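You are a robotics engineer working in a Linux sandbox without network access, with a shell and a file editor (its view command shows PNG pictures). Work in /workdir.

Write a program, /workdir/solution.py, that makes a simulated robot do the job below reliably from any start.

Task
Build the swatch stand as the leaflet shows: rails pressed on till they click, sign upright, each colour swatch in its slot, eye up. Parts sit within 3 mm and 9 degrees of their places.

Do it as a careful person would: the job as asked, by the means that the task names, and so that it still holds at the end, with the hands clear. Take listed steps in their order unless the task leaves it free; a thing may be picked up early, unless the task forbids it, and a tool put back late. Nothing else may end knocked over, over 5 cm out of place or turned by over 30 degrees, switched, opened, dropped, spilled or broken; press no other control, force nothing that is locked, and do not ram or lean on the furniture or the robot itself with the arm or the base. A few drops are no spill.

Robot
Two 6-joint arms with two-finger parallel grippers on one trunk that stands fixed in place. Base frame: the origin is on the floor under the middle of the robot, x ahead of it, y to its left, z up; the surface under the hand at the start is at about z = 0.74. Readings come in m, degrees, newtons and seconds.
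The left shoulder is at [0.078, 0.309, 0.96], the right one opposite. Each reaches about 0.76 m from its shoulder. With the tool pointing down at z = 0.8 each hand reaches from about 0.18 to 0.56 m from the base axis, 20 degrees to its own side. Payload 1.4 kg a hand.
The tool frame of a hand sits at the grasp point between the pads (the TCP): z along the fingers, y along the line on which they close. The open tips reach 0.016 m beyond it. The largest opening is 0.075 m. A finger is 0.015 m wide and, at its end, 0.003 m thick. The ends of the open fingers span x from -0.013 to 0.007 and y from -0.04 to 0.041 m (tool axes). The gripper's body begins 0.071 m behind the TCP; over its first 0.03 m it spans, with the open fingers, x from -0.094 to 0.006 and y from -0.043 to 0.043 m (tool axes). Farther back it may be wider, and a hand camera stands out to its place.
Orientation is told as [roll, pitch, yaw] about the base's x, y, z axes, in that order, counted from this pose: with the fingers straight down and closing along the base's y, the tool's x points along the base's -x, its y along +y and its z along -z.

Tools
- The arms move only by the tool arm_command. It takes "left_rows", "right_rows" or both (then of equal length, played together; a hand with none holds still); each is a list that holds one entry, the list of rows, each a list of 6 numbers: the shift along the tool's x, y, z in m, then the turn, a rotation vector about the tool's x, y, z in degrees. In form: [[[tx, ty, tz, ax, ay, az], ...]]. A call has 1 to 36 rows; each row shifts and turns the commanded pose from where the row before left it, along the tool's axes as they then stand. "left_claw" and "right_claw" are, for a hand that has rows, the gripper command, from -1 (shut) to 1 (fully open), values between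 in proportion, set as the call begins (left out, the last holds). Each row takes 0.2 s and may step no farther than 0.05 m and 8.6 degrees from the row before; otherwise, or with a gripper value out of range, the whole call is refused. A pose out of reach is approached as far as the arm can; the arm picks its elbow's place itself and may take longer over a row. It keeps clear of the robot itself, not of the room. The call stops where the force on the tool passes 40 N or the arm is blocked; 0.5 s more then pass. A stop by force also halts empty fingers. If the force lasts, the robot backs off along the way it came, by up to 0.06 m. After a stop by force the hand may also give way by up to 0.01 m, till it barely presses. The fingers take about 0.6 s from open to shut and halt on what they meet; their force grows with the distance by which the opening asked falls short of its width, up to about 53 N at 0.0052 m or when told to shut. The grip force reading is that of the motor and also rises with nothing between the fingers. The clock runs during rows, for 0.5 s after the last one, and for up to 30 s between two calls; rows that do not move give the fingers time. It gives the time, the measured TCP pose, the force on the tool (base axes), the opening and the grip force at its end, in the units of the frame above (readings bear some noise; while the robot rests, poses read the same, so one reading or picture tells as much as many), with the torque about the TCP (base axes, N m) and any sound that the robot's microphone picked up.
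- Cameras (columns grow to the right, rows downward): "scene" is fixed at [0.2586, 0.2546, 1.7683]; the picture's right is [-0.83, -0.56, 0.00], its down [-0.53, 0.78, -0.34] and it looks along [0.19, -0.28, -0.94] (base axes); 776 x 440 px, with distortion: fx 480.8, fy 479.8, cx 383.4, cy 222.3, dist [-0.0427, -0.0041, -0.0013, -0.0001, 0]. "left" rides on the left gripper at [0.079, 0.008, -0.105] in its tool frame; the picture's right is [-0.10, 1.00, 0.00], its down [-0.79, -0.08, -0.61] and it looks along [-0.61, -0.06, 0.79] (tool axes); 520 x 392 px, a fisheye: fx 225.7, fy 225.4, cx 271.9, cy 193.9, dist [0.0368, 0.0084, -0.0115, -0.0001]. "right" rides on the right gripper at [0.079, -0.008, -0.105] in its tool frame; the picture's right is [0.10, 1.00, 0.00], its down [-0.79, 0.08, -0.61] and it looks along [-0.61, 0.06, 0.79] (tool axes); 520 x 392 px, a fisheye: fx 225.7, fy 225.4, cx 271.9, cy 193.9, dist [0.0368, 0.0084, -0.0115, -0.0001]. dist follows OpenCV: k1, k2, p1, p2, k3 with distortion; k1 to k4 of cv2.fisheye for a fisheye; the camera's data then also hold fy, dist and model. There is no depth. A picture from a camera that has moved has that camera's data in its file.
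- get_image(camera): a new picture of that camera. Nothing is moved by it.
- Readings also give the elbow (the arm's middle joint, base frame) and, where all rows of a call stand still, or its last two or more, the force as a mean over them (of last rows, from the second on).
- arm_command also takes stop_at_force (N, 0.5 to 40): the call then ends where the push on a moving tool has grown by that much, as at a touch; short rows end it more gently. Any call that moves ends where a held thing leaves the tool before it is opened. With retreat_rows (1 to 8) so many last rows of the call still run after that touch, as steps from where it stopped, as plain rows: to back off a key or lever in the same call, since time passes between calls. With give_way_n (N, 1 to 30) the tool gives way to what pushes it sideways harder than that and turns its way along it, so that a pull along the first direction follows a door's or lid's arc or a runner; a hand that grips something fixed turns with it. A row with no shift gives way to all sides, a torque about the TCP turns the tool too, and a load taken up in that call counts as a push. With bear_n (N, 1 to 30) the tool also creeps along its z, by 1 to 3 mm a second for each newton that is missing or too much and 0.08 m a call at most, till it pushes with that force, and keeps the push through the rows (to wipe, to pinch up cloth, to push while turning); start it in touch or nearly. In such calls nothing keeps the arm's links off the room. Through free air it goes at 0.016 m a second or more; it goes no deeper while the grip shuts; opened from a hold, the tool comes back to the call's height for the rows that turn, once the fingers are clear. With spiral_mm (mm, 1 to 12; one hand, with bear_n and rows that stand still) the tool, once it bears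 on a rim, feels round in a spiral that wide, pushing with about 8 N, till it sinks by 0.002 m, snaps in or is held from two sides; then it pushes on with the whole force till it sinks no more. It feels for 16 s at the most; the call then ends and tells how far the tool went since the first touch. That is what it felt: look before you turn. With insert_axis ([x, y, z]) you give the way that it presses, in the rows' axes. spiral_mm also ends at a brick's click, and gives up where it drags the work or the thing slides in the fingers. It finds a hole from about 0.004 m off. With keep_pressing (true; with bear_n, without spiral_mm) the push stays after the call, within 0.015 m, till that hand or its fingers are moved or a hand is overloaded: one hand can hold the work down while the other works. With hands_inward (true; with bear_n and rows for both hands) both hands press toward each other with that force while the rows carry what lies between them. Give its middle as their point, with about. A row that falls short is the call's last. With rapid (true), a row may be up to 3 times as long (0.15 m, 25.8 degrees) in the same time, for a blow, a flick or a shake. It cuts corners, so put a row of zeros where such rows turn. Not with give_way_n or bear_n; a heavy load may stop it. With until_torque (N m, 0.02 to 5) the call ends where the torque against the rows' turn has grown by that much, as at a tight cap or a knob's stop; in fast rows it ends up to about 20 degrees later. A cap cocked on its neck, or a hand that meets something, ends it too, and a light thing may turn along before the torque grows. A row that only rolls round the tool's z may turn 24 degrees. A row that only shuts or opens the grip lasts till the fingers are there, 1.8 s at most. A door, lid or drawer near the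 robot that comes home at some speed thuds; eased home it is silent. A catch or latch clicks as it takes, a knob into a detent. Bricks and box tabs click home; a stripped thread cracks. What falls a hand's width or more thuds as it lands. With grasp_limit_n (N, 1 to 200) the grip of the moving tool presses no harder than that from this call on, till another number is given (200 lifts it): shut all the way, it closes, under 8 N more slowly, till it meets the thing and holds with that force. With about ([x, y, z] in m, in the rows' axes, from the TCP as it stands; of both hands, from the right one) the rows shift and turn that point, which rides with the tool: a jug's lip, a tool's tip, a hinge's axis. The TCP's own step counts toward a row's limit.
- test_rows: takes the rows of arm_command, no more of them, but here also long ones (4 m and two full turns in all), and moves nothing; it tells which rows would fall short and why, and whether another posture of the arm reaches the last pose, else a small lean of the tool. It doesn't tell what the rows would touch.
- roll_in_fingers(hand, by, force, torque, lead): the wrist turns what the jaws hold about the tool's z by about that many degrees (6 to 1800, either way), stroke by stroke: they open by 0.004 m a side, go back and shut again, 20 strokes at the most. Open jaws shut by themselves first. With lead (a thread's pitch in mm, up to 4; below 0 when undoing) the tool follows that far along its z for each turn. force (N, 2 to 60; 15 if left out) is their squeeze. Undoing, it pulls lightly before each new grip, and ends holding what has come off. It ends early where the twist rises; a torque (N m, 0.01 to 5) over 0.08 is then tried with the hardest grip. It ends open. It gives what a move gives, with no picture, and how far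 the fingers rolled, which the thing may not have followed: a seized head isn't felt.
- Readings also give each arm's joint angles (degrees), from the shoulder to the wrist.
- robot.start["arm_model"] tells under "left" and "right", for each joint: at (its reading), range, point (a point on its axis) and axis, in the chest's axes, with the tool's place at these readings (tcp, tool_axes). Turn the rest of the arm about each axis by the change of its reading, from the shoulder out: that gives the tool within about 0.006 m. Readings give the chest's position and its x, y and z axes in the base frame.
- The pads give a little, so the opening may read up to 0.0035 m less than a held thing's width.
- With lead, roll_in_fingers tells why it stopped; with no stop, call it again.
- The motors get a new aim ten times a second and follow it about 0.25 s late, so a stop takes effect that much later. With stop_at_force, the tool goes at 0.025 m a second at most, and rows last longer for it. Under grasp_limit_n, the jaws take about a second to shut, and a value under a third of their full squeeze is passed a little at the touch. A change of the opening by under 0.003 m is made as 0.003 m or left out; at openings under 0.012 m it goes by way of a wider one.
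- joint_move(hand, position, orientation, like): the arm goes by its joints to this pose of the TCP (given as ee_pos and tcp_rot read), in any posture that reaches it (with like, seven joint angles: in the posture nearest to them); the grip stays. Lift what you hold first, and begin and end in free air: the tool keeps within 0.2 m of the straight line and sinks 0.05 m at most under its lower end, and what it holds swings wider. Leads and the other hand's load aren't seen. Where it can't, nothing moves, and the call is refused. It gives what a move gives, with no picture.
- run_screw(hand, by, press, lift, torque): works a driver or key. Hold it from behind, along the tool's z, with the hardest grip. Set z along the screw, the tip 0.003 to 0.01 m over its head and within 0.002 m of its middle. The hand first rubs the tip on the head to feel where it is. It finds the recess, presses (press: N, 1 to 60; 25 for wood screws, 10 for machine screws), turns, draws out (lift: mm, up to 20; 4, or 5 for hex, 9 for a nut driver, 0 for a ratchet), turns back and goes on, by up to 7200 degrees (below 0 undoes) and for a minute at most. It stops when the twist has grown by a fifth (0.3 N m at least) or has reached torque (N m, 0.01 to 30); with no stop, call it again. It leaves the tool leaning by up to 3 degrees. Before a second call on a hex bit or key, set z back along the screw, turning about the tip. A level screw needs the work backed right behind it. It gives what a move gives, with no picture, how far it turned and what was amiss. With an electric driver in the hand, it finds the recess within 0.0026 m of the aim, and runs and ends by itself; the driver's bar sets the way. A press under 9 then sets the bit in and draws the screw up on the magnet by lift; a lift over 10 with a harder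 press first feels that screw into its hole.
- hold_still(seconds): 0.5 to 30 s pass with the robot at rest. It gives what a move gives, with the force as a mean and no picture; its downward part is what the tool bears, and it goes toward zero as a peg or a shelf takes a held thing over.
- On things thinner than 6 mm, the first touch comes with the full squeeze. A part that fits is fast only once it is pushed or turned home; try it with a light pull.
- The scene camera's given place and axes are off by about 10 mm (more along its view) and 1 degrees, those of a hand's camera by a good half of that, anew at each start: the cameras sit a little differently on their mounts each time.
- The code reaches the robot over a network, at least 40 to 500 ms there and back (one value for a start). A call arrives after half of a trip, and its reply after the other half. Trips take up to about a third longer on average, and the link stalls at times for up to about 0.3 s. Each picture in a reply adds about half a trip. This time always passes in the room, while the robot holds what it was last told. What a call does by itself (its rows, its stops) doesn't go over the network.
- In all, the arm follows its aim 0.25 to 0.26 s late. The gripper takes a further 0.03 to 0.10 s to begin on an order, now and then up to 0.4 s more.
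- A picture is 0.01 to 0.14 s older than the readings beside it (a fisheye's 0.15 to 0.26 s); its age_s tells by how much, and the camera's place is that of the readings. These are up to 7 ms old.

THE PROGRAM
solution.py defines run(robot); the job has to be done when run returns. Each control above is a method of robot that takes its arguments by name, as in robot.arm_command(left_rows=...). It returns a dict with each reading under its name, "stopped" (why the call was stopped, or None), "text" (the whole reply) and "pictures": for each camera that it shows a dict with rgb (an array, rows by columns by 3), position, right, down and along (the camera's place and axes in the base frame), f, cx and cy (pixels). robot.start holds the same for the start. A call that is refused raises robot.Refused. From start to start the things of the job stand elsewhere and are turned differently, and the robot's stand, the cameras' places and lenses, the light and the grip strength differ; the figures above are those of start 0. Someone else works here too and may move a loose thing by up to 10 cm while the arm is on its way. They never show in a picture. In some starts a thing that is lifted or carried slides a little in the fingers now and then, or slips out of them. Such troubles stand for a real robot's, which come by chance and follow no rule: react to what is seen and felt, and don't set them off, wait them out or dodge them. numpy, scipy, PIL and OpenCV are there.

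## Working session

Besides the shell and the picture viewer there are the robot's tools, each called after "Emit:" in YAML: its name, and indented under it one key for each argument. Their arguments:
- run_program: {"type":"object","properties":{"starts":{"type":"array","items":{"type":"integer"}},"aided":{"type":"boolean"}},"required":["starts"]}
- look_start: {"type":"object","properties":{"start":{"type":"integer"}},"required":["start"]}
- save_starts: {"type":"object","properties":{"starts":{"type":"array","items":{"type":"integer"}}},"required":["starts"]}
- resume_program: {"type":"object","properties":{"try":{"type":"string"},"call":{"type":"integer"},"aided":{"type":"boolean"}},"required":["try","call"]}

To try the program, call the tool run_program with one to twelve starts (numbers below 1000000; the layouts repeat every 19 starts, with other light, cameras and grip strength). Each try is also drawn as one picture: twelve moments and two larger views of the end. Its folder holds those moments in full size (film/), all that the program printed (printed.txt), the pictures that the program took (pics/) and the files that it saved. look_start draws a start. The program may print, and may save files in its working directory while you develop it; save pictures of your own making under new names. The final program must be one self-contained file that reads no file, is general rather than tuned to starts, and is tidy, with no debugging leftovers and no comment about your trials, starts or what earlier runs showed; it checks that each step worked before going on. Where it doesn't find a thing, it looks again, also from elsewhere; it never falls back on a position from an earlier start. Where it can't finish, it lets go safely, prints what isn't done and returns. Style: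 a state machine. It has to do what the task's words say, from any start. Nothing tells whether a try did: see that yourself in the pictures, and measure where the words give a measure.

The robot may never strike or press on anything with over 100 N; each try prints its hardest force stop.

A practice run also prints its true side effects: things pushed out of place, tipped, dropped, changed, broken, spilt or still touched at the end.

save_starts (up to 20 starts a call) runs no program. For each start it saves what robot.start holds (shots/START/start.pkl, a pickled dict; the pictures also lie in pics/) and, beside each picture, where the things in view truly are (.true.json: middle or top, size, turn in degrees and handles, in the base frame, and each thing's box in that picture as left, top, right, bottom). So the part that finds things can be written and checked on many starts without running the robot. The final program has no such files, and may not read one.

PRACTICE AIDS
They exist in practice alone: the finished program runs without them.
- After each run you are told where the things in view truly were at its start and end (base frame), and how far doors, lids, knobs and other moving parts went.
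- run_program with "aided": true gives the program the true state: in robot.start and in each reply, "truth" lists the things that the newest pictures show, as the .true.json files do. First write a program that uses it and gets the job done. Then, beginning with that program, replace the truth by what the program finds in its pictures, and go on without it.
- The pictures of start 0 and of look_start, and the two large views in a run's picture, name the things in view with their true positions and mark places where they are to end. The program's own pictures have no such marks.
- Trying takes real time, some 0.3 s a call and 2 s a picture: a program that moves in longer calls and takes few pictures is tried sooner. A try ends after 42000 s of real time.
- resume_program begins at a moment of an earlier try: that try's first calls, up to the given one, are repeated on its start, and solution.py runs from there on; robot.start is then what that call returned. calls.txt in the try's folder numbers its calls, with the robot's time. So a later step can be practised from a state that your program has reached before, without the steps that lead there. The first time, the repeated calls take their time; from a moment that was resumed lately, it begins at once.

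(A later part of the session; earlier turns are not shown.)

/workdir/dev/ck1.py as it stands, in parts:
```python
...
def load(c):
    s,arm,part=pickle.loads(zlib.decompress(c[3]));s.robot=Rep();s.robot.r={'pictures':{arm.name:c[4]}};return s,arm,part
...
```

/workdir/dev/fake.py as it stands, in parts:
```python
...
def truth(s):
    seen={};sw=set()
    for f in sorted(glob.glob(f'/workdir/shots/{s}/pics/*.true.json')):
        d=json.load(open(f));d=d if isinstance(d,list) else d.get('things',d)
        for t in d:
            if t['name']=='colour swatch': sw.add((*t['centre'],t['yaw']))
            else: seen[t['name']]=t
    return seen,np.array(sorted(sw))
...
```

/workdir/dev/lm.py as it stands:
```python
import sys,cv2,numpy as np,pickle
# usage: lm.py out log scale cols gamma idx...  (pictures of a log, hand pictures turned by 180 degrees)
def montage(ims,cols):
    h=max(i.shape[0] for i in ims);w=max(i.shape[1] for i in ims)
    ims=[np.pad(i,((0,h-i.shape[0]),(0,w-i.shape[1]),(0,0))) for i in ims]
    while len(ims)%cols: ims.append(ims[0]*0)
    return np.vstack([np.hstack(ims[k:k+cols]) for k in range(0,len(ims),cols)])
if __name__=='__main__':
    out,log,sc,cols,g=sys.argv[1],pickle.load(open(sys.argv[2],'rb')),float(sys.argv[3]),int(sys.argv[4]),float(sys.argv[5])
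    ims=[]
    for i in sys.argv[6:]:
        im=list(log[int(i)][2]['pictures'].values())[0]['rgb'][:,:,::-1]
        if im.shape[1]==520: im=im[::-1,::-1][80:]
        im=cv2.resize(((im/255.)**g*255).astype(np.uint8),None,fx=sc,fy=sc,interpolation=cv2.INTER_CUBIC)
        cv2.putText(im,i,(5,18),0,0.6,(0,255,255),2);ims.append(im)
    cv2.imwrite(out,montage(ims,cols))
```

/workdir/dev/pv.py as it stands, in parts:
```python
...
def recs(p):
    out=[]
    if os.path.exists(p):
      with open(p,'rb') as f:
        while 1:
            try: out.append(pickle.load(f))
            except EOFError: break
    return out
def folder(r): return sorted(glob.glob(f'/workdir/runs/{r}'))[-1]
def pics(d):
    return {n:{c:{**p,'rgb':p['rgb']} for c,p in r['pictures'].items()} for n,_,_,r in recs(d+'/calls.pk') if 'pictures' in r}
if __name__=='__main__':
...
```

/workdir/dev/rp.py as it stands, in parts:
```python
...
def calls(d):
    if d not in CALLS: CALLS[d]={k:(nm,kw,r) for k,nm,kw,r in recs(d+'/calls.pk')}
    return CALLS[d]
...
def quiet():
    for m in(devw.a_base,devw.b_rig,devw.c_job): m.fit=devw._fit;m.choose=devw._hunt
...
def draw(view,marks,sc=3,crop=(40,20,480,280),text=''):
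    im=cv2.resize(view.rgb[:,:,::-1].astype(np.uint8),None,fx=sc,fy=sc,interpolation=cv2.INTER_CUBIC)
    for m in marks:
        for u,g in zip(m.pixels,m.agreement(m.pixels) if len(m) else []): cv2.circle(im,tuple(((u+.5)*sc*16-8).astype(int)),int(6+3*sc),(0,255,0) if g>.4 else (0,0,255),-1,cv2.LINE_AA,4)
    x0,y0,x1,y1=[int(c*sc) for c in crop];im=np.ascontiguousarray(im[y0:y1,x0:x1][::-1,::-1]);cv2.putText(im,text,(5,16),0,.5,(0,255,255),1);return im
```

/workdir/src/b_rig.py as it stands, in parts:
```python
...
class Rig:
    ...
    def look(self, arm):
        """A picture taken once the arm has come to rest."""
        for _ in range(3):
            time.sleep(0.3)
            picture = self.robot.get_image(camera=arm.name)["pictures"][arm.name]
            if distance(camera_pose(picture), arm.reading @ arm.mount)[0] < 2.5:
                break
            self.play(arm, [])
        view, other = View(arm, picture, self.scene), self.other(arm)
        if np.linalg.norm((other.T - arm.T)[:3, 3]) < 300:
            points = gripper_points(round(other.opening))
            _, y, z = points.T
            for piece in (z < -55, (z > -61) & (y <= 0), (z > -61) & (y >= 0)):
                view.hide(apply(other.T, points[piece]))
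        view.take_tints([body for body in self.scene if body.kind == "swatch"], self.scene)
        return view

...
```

```bash
cd /workdir; export OMP_NUM_THREADS=1; ls runs/032*/loc_* | tr '\n' ' ' | sed 's/runs.032_start//g; s/.pk//g; s/.loc_0*/:/g'; cat > dev/lc0.py <<'E'
from rp import *
quiet()
def loc(c):
    r,n=c.split(':');return pickle.load(open(glob.glob(f'/workdir/runs/*_start{r}/loc_{int(n):04d}.pk')[-1],'rb'))
if __name__=='__main__':
  ims=[]
  for c in sys.argv[1:]:
    s,thing,place,views,truth=loc(c)
    print(c,thing.name,thing.T[:3,3],[(t['centre'],t['yaw'],t['tilt']) for t in truth if t['name']==thing.name])
    ims+=[draw(v,[],1.5,(70,0,470,240),c) for v in views]
  cv2.imwrite('v/a.png',montage(ims,3))
E
python3 dev/lc0.py 300:$(ls runs/032_start300/loc_* | sed -n 2p | tr -dc 0-9 | tail -c4) 305:$(ls runs/032_start305/loc_* | sed -n 2p | tr -dc 0-9 | tail -c4) 307:$(ls runs/032_start307/loc_* | sed -n 2p | tr -dc 0-9 | tail -c4) 303:$(ls runs/032_start303/loc_* | sed -n 1p | tr -dc 0-9 | tail -c4)
```

```text
300:64 300:116 300:139 300:162 300:194 300:208 300:221 300:234 301:81 301:135 301:158 302:84 302:124 302:204 303:85 303:108 303:116 303:139 303:161 304:68 304:115 305:67 305:112 305:119 305:126 305:134 305:141 305:176 305:187 305:206 305:229 305:236 305:243 305:250 305:257 305:261 305:271 305:278 305:285 305:292 305:299 305:303 305:313 305:320 305:327 305:334 305:341 305:345 305:355 305:362 305:369 305:373 305:380 305:384 306:69 306:152 307:101 307:173 307:197 307:222 307:246 307:265 307:284 307:302 307:362 300:0116 middle rail [ 517.1  -176.24  811.51] [([0.538, -0.238, 0.765], -76.0, 3)]
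305:0112 middle rail [ 545.14 -264.81  805.83] [([0.553, -0.253, 0.76], -91.0, 0)]
307:0173 middle rail [ 545.29 -266.99  806.85] [([0.551, -0.254, 0.76], -89.0, 0)]
303:0085 low rail [529.79 254.3  817.21] [([0.496, 0.29, 0.752], -90.0, 0)]
```

View /workdir/v/a.png

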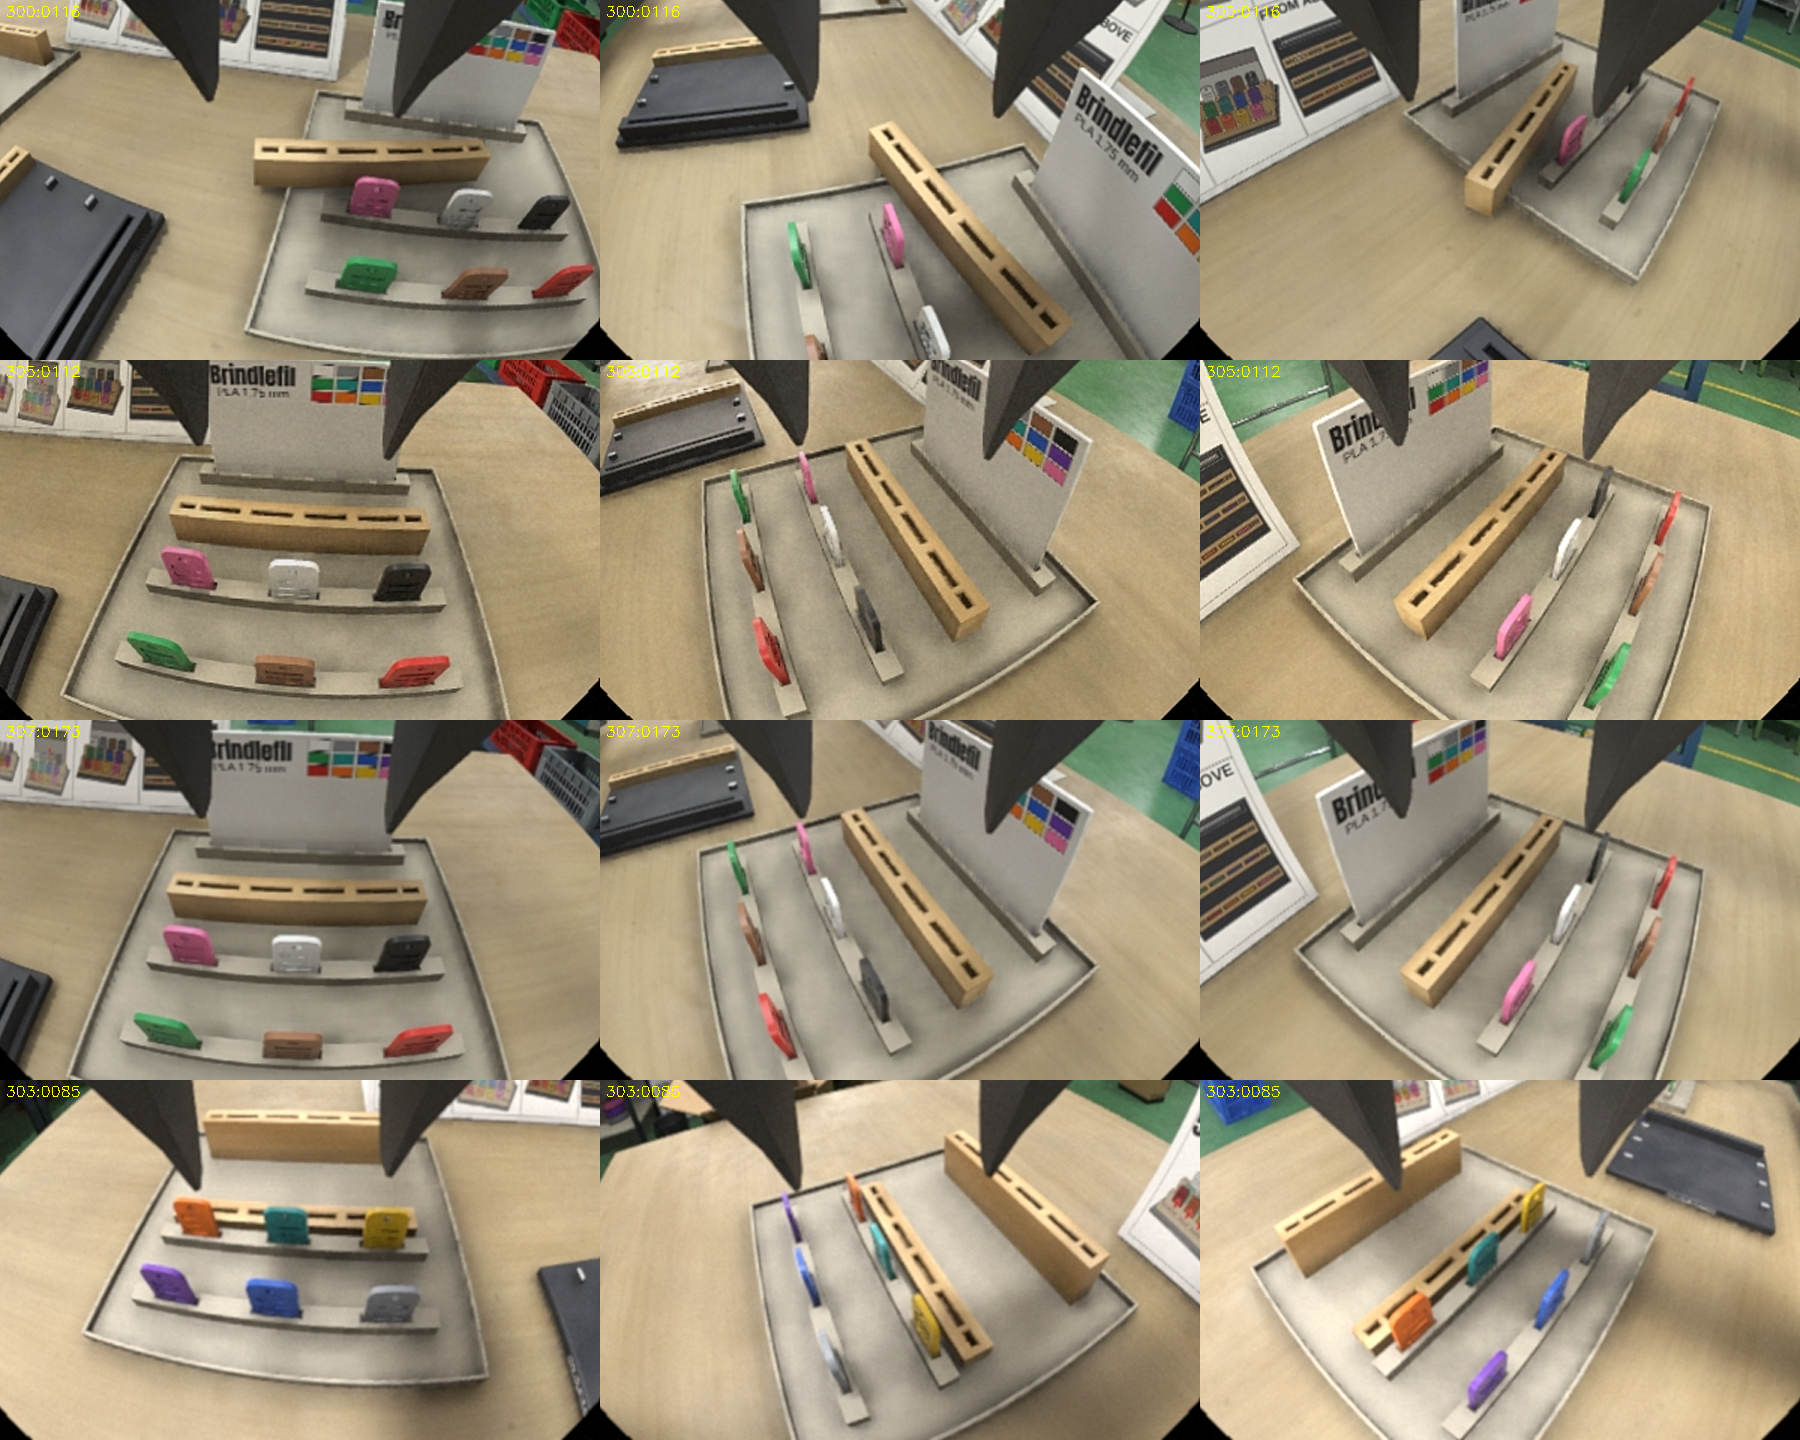

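```bash
cd /workdir; sed -n '/== 10 find_trays/,/== 85 /p' runs/032_start303/say.txt | cut -c1-135 | grep -v "# \[\|hunt 24 .* rail\| play " | head -130; tail -3 runs/032_start303/say.txt | cut -c1-200
```

```text
== 10 find_trays t 11.7 cpu 0.63
   11 l to [430. 300. 970.] err [-1.3  0.8  0.2] [0.2 0.3 0.3] F [-2. -0. -1.] op 75.0
   hunt 12 tray 1.19 [545.2 278.4 740. ] -2.4 up [0. 0. 1.]
   see 12 tray+ 0.84 OK 826 d [-0.1 -0.1  0.1] [0.1 0.  0. ]
   13 l to [501.4 289.7 890.1] err [0.9 0.7 0.7] [-0.1 -0.   0.2] F [-2. -0. -0.] op 75.0
   see 14 tray+ 0.72 OK 594 d [ 0.9 -1.2  2.3] [-0.   0.2  0. ]
   15 l to [505.9 268.8 890.1] err [ 0.3 -1.8 -1.7] [ 0.1  0.3 -0.5] F [-1. -0.  0.] op 75.0
   see 16 tray+ 0.62 OK 558 d [ 1.9 -0.1  0.3] [-0.4 -0.2 -0. ]
   17 l to [330. 340. 930.] err [0.6 0.8 0.4] [ 0.2 -0.4  0.2] F [3. 0. 0.] op 75.0
   18 r to [ 430. -300.  970.] err [-1.  -0.8  0. ] [-0.4  0.6 -0.1] F [-7. -2. -3.] op 75.0
   hunt 19 tray 1.23 [ 512.3 -308.6  740. ] -2.09 up [-0. -0.  1.]
   see 19 tray+ 0.83 OK 777 d [ 0.  -0.2 -0.1] [ 0.3 -0.   0.1]
   20 r to [ 467.5 -299.   890. ] err [-0.5 -0.   0.7] [ 0.5 -0.2  0.2] F [-2. -0. -1.] op 75.0
   see 21 tray+ 0.79 OK 497 d [-2.4 -1.7  0.1] [-0.1  0.2 -0.1]
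   22 r to [ 467.3 -319.5  890. ] err [ 0.8 -2.6 -2.2] [-0.1  0.2 -0.3] F [ 1. -0. -0.] op 75.0
   see 23 tray+ 0.73 OK 563 d [ 2.7 -0.2  0.5] [-0.3 -0.4  0. ]
   24 r to [ 330. -340.  930.] err [-0.6 -0.3  1.5] [-0.1 -0.1  0. ] F [ 2. -0.  0.] op 75.0
== 24 find_parts t 55.8 cpu 4.63
  # sign [np.float64(0.0976070873439312), np.float64(1.9385448694229126)]
== 24 read_leaflet t 55.8 cpu 43.71
== 24 find_plinth t 55.8 cpu 43.71
   25 l to [460.   55.4 950. ] err [-0.5  0.3  1.1] [ 0.1  0.  -0.3] F [-2.  1. -0.] op 75.0
   see 26 tray+ 0.93 OK 80 d [-0.5 -1.4 -0.4] [-0.2 -0.1 -0. ]
   hunt 26 plinth 0.84 [520.1 -21.3 740. ] -104.37 up [0. 0. 1.]
   27 l to [330. 340. 930.] err [ 1.9 -0.5 -0.3] [-0.2 -0.3  0.1] F [ 2. -1.  1.] op 75.0
   28 r to [460.  -84.2 950. ] err [-1.1 -0.3  1.3] [ 0.1 -0.3  0. ] F [-3. -2.  0.] op 75.0
   see 29 tray+ 0.69 OK 211 d [-2.5  3.  -1.4] [0.3 0.1 0.1]
   see 29 plinth 0.95 OK 426 d [-34.6  -0.4  -0.5] [-0.1  0.3  0.7]
  # TROUBLE the plinth has moved
== 29 back_off t 101.2 cpu 46.58
   30 r to [ 330. -340.  930.] err [ 0.2  1.2 -0.2] [0.5 0.4 0.5] F [2. 0. 1.] op 75.0
== 30 search t 105.7 cpu 46.61
== 30 draw_plinth t 105.7 cpu 46.61
  # room 20.19 -126.55 73.06
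  # plan plinth right 33 33 [ 5.6 78.5 29.7] [-0.6  0.  -0.8] [355.  -5.]
   31 r to [577.2 -69.7 854.5] err [2.9 2.  3.1] [ 0.1 -0.6  0.1] F [2. 1. 0.] op 40.0
   see 32 plinth 0.79 OK 360 d [-3.4  1.8 -0.2] [0.2 0.4 0.5]
   33 r to [576.8 -70.6 794.6] err [-1.6  2.3  2.8] [ 0.3 -0.   0.2] F [ 0. -0.  1.] op 40.0
   see 34 plinth 0.74 OK 340 d [-1.6  0.6  0. ] [-0.2 -0.1  0. ]
   35 r to [576.2 -71.5 794.7] err [-1.4  0.4 -1.2] [0.  0.1 0.1] F [1. 1. 1.] op 40.0
   36 r to [576.2 -71.5 769.7] err [-2.   0.8 -2.1] [0.  0.3 0.2] F [-3. -1.  1.] op 40.0
   see 37 plinth 0.68 OK 326 d [-1.2 -2.3 -0.3] [ 0.1 -0.1  0.1]
   see 37 plinth 0.68 OK 323 d [-1.2 -2.4 -0.3] [ 0.1 -0.1  0.1]
   38 r to [574.9 -73.5 769.7] err [ 0.8  0.7 -1. ] [-0.3 -0.  -0. ] F [ 5.  1. -1.] op 40.0
   41 r to [348.8 -83.5 769.7] err [ -4.1 -12.7  -0.3] [-1.9  0.8 -0.7] F [-2. -7.  4.] op 17.9
   43 r to [347.9 -91.8 829.4] err [-1.9 -1.9 -1.3] [-0.1  0.  -0.1] F [ 0.  0. -2.] op 39.9
   see 44 plinth 0.76 OK 345 d [ 3.7 -0.7  1.6] [ 0.2 -0.  -0.2]
   45 r to [ 330. -340.  930.] err [1.  0.2 0.9] [-0.1 -0.3 -0.4] F [ 1. -0. -1.] op 39.9
== 45 draw_plinth t 145.1 cpu 48.03
  # room 20.76 17.19 0.98
== 45 next_part t 145.1 cpu 48.41
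== 45 pick t 145.1 cpu 48.41
  # grasp low rail 3.15 left 32.0 [ 0.  13.   0.  20.   0.   2.2]
   46 l to [570.  256.2 821.3] err [ 1.1 -0.4  4.9] [-0.1 -0.4  0. ] F [4. 0. 2.] op 32.5
   see 47 tray+ 0.91 OK 639 d [6.3 0.4 2.2] [-0.1 -0.5 -0.1]
   see 47 low rail 0.74 OK 318 d [1.6 1.  0.2] [ 0.1 -0.1  0.2]
   48 l to [588.1 252.4 786.3] err [0.9 4.3 0.9] [ 0.3 -0.4 -0.1] F [8. 1. 0.] op 32.5
   see 49 tray+ 0.14 FAIL 630 d [0. 0. 0.] [0. 0. 0.]
   see 49 low rail 0.11 OK 274 d [-6.9  2.4 -3.4] [ 0.5  1.2 -0. ]
   see 49 low rail 0.08 OK 349 d [-6.5  0.9 -1.2] [ 0.1  0.6 -0. ]
   see 49 low rail 0.79 OK 275 d [-25.    2.7 -25.6] [ 0.8  5.3 -0.2]
  # track arm 137.66 275
   hunt 49 low rail 0.71 [631.6 248.9 743.8] -94.47 up [-0.  0.  1.]
   50 l to [588.5 252.2 786.3] err [-3.5  1.9 -5.9] [0.6 1.  0.1] F [6. 0. 6.] op 32.0
   51 l to [588.5 252.2 761.3] err [17.4  0.1 23.9] [ 0.1 -4.8 -0. ] F [-10.  -0.   6.] op 32.2
   see 54 tray+ 0.22 FAIL 450 d [0. 0. 0.] [0. 0. 0.]
   see 54 low rail 0.03 FAIL 238 d [0. 0. 0.] [0. 0. 0.]
   see 54 low rail 0.1 OK 158 d [10.5 -4.2 -3.2] [-0.7 -0.3 -1.3]
   see 54 low rail 0.54 OK 237 d [24.8 -4.2 -0.9] [-1.5 -5.4 -1.3]
  # track arm 96.74 237
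   hunt 54 low rail 0.83 [611.3 248.8 744.1] -95.24 up [-0.  0.  1.]
  # track moved 129.63 225
  # TROUBLE the low rail has moved
== 54 back_off t 163.7 cpu 52.54
   55 l to [561.8 272.  808. ] err [-15.7  -4.8 -23.6] [-1.   4.4 -0.6] F [-12.  -2.  -1.] op 32.5
   56 l to [330. 340. 930.] err [-2.2 -0.9 -3.4] [-0.2  1.9  0.5] F [ 2. -0. -0.] op 32.5
== 56 search t 175.1 cpu 52.6
== 56 draw_plinth t 175.1 cpu 52.6
  # room 21.13 16.83 1.38
== 56 next_part t 175.1 cpu 52.95
== 56 pick t 175.1 cpu 52.95
  # grasp low rail 14.16 left 32.0 [ 0.   9.   0.  20.   9.   1.7]
   57 l to [599.8 251.9 822.6] err [-5.7  1.9 -7.6] [0.2 1.8 0.6] F [-1.  1. -0.] op 32.5
   see 58 tray+ 0.5 FAIL 604 d [0. 0. 0.] [0. 0. 0.]
   see 58 low rail 0.35 OK 231 d [14.  -9.  18.9] [-2.8 -2.9  0.9]
   see 58 low rail 0.4 OK 229 d [13.2 -4.6 22.2] [-0.7 -3.1  1.2]
  # track pushed 56.82 229
   see 58 low rail 0.58 OK 219 d [10.3  5.4 31.4] [-0.5 -2.5  1.1]
   hunt 58 low rail 0.81 [582.6 255.4 744.2] -96.37 up [-0.  0.  1.]
  # track moved 125.36 248
  # TROUBLE the low rail has moved
== 58 back_off t 184.7 cpu 58.0
   59 l to [599.8 269.4 862.8] err [ 0.1  1.4 -3.1] [0.3 0.3 0.2] F [ 1. -1. -1.] op 32.5
   60 l to [330. 340. 930.] err [0.7 0.2 1.4] [ 0.  -0.2 -0.3] F [ 0. -1.  0.] op 32.5
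== 60 search t 196.5 cpu 58.05
== 60 draw_plinth t 196.5 cpu 58.05
  # room 18.7 14.4 1.38
== 60 next_part t 196.5 cpu 58.45
== 60 pick t 196.5 cpu 58.45
  # grasp low rail 2.84 left 32.0 [  0.   13.  180.   20.    0.    2.4]
   61 l to [570.4 254.6 821.4] err [-3.7 -0.9 -3.4] [ 0.1  0.9 -0. ] F [-2.  1.  0.] op 32.5
   see 62 tray+ 0.61 OK 665 d [-15.8   2.9  -9.8] [ 0.4  2.9 -0.8]
   see 62 low rail 0.29 OK 344 d [12.7  2.6  1.1] [-0.1 -0.4  0.7]
   see 62 low rail 0.29 OK 343 d [12.8  2.7  1. ] [-0.  -0.4  0.7]
   see 62 low rail 0.83 OK 246 d [10.2 -6.4 12.1] [-1.  -2.5  0.6]
  # track arm 132.45 246
   63 l to [582.5 253.5 786.4] err [ 7.6 -3.7 13.5] [-0.8 -2.1  0.1] F [ 6. -1.  2.] op 32.5
   see 64 tray+ 0.64 OK 580 d [-0.   3.  -0.6] [ 0.2 -0.  -0.4]
   see 64 low rail 0.11 OK 261 d [-0.1  2.   0.4] [ 0.  -0.1  0.2]
   see 64 low rail 0.11 OK 260 d [-0.3  0.3  0.3] [-0.  -0.   0.2]
   see 64 low rail 0.76 OK 278 d [13.2 -4.1 11.2] [-0.9 -2.8  0.2]
  # track arm 130.36 278
   65 l to [581.6 251.6 786.5] err [ 5.4  0.3 -1.1] [-0.2 -1.3  0.5] F [-0.  0.  0.] op 32.5
   66 l to [581.6 251.6 761.5] err [ 4.9 -0.3  6.1] [-0.5 -1.3 -0. ] F [-0.  1.  1.] op 32.5
   see 67 tray+ 0.45 FAIL 448 d [0. 0. 0.] [0. 0. 0.]
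   see 67 low rail 0.58 OK 256 d [ 8.4 -2.6  6.9] [-0.5 -1.3  0.2]
   see 67 low rail 0.58 OK 257 d [ 8.4 -2.6  6.9] [-0.5 -1.3  0.2]
   68 l to [584.8 250.9 761.7] err [ 4.7 -2.8  4.5] [-0.4 -1.3 -0.3] F [ 2. -0.  0.] op 32.5
   69 l to [584.8 250.9 761.7] err [ 6.2 -2.   5.9] [-0.6 -1.2  0.1] F [ 9. -2.  2.] op 32.5
   71 l to [591.9 249.9 785.6] err [-4.1  1.4 -8.8] [0.1 1.2 0.2] F [ 4. -1. -0.] op 21.1
   72 l to [572.  251.8 832.6] err [-1.9  0.6 -3. ] [ 0.  -0.   0.3] F [-10.   2.  -3.] op 21.1
== 72 next_part t 226.3 cpu 63.25
== 72 carry t 226.3 cpu 63.25
  # DROP low rail carry [537.  255.3 806.3]
  # TROUBLE the low rail slipped out of the fingers
== 76 back_off t 231.7 cpu 63.31
   77 l to [526.2 235.3 887.3] err [-2.  -0.3 -0.8] [-0.3  0.7 -0. ] F [ 1.  0. -1.] op 0.0
   78 l to [330. 340. 930.] err [1.5 2.4 2.8] [ 0.2 -0.4  0.3] F [ 2. -0.  1.] op 0.0
== 78 search t 241.7 cpu 63.38
   79 l to [461.8 245.4 896.5] err [-2.1 -1.3 -1.1] [ 0.2  0.3 -0.2] F [-2.  1.  0.] op 74.4
left off [-3.3  7.2 -8.6 -3.5 -0.9  0.4] sag [ 0.  -5.  -1.8  3.9 11.3 -0.2] fr [0.1 0.7 0.7 0.6 0.1 0.2] mount [ 76.5   5.6 -99.3]
right off [-3.1  0.2 -0.   1.7 -1.   2.3] sag [0.  0.3 0.7 0.8 1.6 0. ] fr [0.2 0.4 0.3 0.3 0.3 0.3] mount [ 73.2 -11.4 -99.4]
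end 173 t 715.1 cpu 357.12 plinth [353.8 -22.3 740.2] 178.89
```

```bash
cd /workdir; export OMP_NUM_THREADS=1; cat > dev/tr0.py <<'E'
"""true moves of things between pictures of an aided run"""
from pv import *
for run in sys.argv[1:]:
    last={}
    for n,nm,kw,r in recs(folder(run)+'/calls.pk'):
        if nm!='get_image' or not r.get('truth'): continue
        sw=[t for t in r['truth'] if t['name']=='colour swatch' and t['centre'][1]>.1]
        row={t['name'][:8]:t for t in r['truth'] if t['name']!='colour swatch'}
        if len(sw)==6: row['Ltray']=dict(centre=np.mean([t['centre'] for t in sw],0).round(3).tolist(),yaw=sw[0]['yaw'])
        for k,t in row.items():
            if k in last and np.linalg.norm(np.subtract(t['centre'],last[k][1]))>.006 and n<90: print(run[-3:],k,last[k],'->',n,t['centre'],t['yaw'])
            last[k]=(n,t['centre'])
E
python3 dev/tr0.py 032_start303; grep -c "has moved" runs/029*/say.txt runs/031*/say.txt | grep -v ":0"; grep -h -B3 "has moved" runs/029_start227/say.txt runs/031_start23[69]/say.txt runs/032_start302/say.txt| cut -c1-120; python3 dev/pv.py 032_start303 1.4 3 40,0,480,300 47 49 54
```

```text
303 swatch s (37, [0.496, -0.018, 0.753]) -> 44 [0.349, -0.004, 0.753] -178.0
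303 low rail (54, [0.567, 0.283, 0.752]) -> 58 [0.538, 0.289, 0.752] -91.0
303 Ltray (54, [0.471, 0.284, 0.769]) -> 58 [0.442, 0.29, 0.769] -90.0
303 low rail (67, [0.538, 0.289, 0.752]) -> 80 [0.496, 0.29, 0.752] -90.0
runs/029_start227/say.txt:3
runs/029_start230/say.txt:1
runs/031_start236/say.txt:1
runs/031_start237/say.txt:1
runs/031_start239/say.txt:1
runs/031_start245/say.txt:3
   see 29 plinth 0.1 OK 516 d [ 11.8 -14.1  -0.6] [-0.2  0.1  0.3]
   see 29 plinth 0.94 OK 446 d [-35.4  -2.5  -0.6] [-0.1  0.3  0.7]
  # track pushed 288.88 446
  # TROUBLE the plinth has moved
--
  # track arm 101.12 241
   hunt 57 low rail 0.76 [622.8 291.9 744.5] -94.87 up [-0.  0.  1.]
  # track moved 141.82 244
  # TROUBLE the low rail has moved
--
  # track arm 129.02 263
   hunt 63 low rail 0.8 [606.5 251.7 744.5] -95.17 up [-0. -0.  1.]
  # track moved 148.67 277
  # TROUBLE the low rail has moved
--
   see 34 plinth 0.08 OK 441 d [-13.   26.5  11.2] [5.2 2.4 1.1]
   hunt 34 plinth 0.71 [452.7 107.8 740.3] 171.85 up [0. 0. 1.]
  # track moved 167.19 385
  # TROUBLE the plinth has moved
--
   see 34 plinth 0.23 OK 336 d [-26.9  27.3 -10.5] [ 7.7  3.9 -3.7]
   hunt 34 plinth 0.73 [399.6 114.8 739.8] 166.44 up [0. 0. 1.]
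  # track moved 149.41 319
  # TROUBLE the plinth has moved
--
   see 129 middle rail 0.15 OK 179 d [-3.5 14.3 14.2] [3.  1.  0.5]
   hunt 129 middle rail 0.53 [ 561.9 -328.9  766.7] 88.38 up [ 0.9 -0.  -0.4]
  # track moved 49.25 188
  # TROUBLE the middle rail has moved
```

View /workdir/v/a.png

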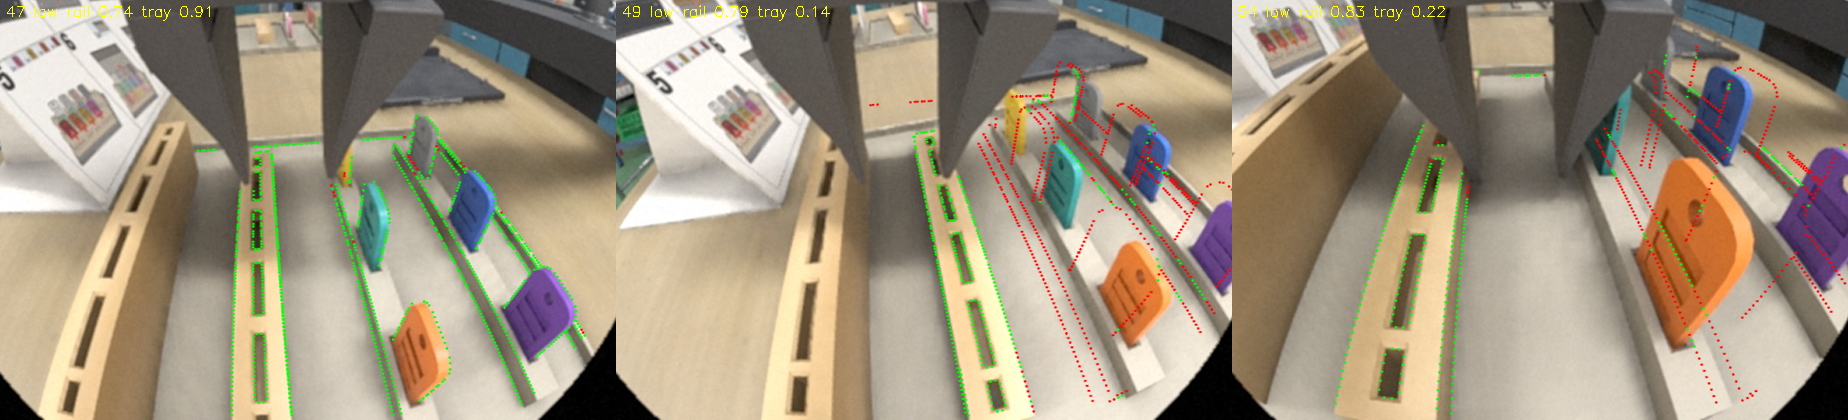

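```bash
cd /workdir; ls; ls dev; wc -l src/*.py; cat solution.py; cp -r src v/src_032
```

```text
dev
k0.py
mont.py
pics
runs
shots
solution.py
src
start0
v
__pycache__
ar0.py
b1.py
b2.py
b3.py
bm0.py
bm1.py
bm2.py
bm3.py
cal0.py
cal15.pkl
ck0.py
ck1.py
ck2.py
cl0.py
cn0.py
cn1.py
cn2.py
cn3.py
cn4.py
cn5.py
devw.py
drop.py
ed.py
ends.py
fake.py
fing.pkl
g1.py
g2.py
g3.py
g4.py
g5.py
g6.py
g7.py
g8.py
g9.py
h0.py
k1.py
k2.py
kin.py
kt0.py
lc0.py
lk0.py
lk1.py
lm.py
marks.pk
mk.py
o1.py
o2.py
o3.py
os0.py
os1.py
pv.py
pv.tmp
q1.py
q2.py
q3.py
q4.py
q5.py
ri0.py
rp.py
s1.py
s2.py
s3.py
say.txt
sl0.py
sm.py
stub.sh
su0.py
su1.py
t1.py
t2.py
t3.py
t4.py
t5.py
t6.py
t7.py
t8.py
t9.py
tr0.py
ts0.py
ts1.py
ts2.py
vis0.py
vis1.py
w1.py
w2.py
z.py
  915 src/a_base.py
  308 src/b_rig.py
  762 src/c_job.py
 1985 total
import sys;sys.path.insert(0,'/workdir/dev')
from drop import run
```

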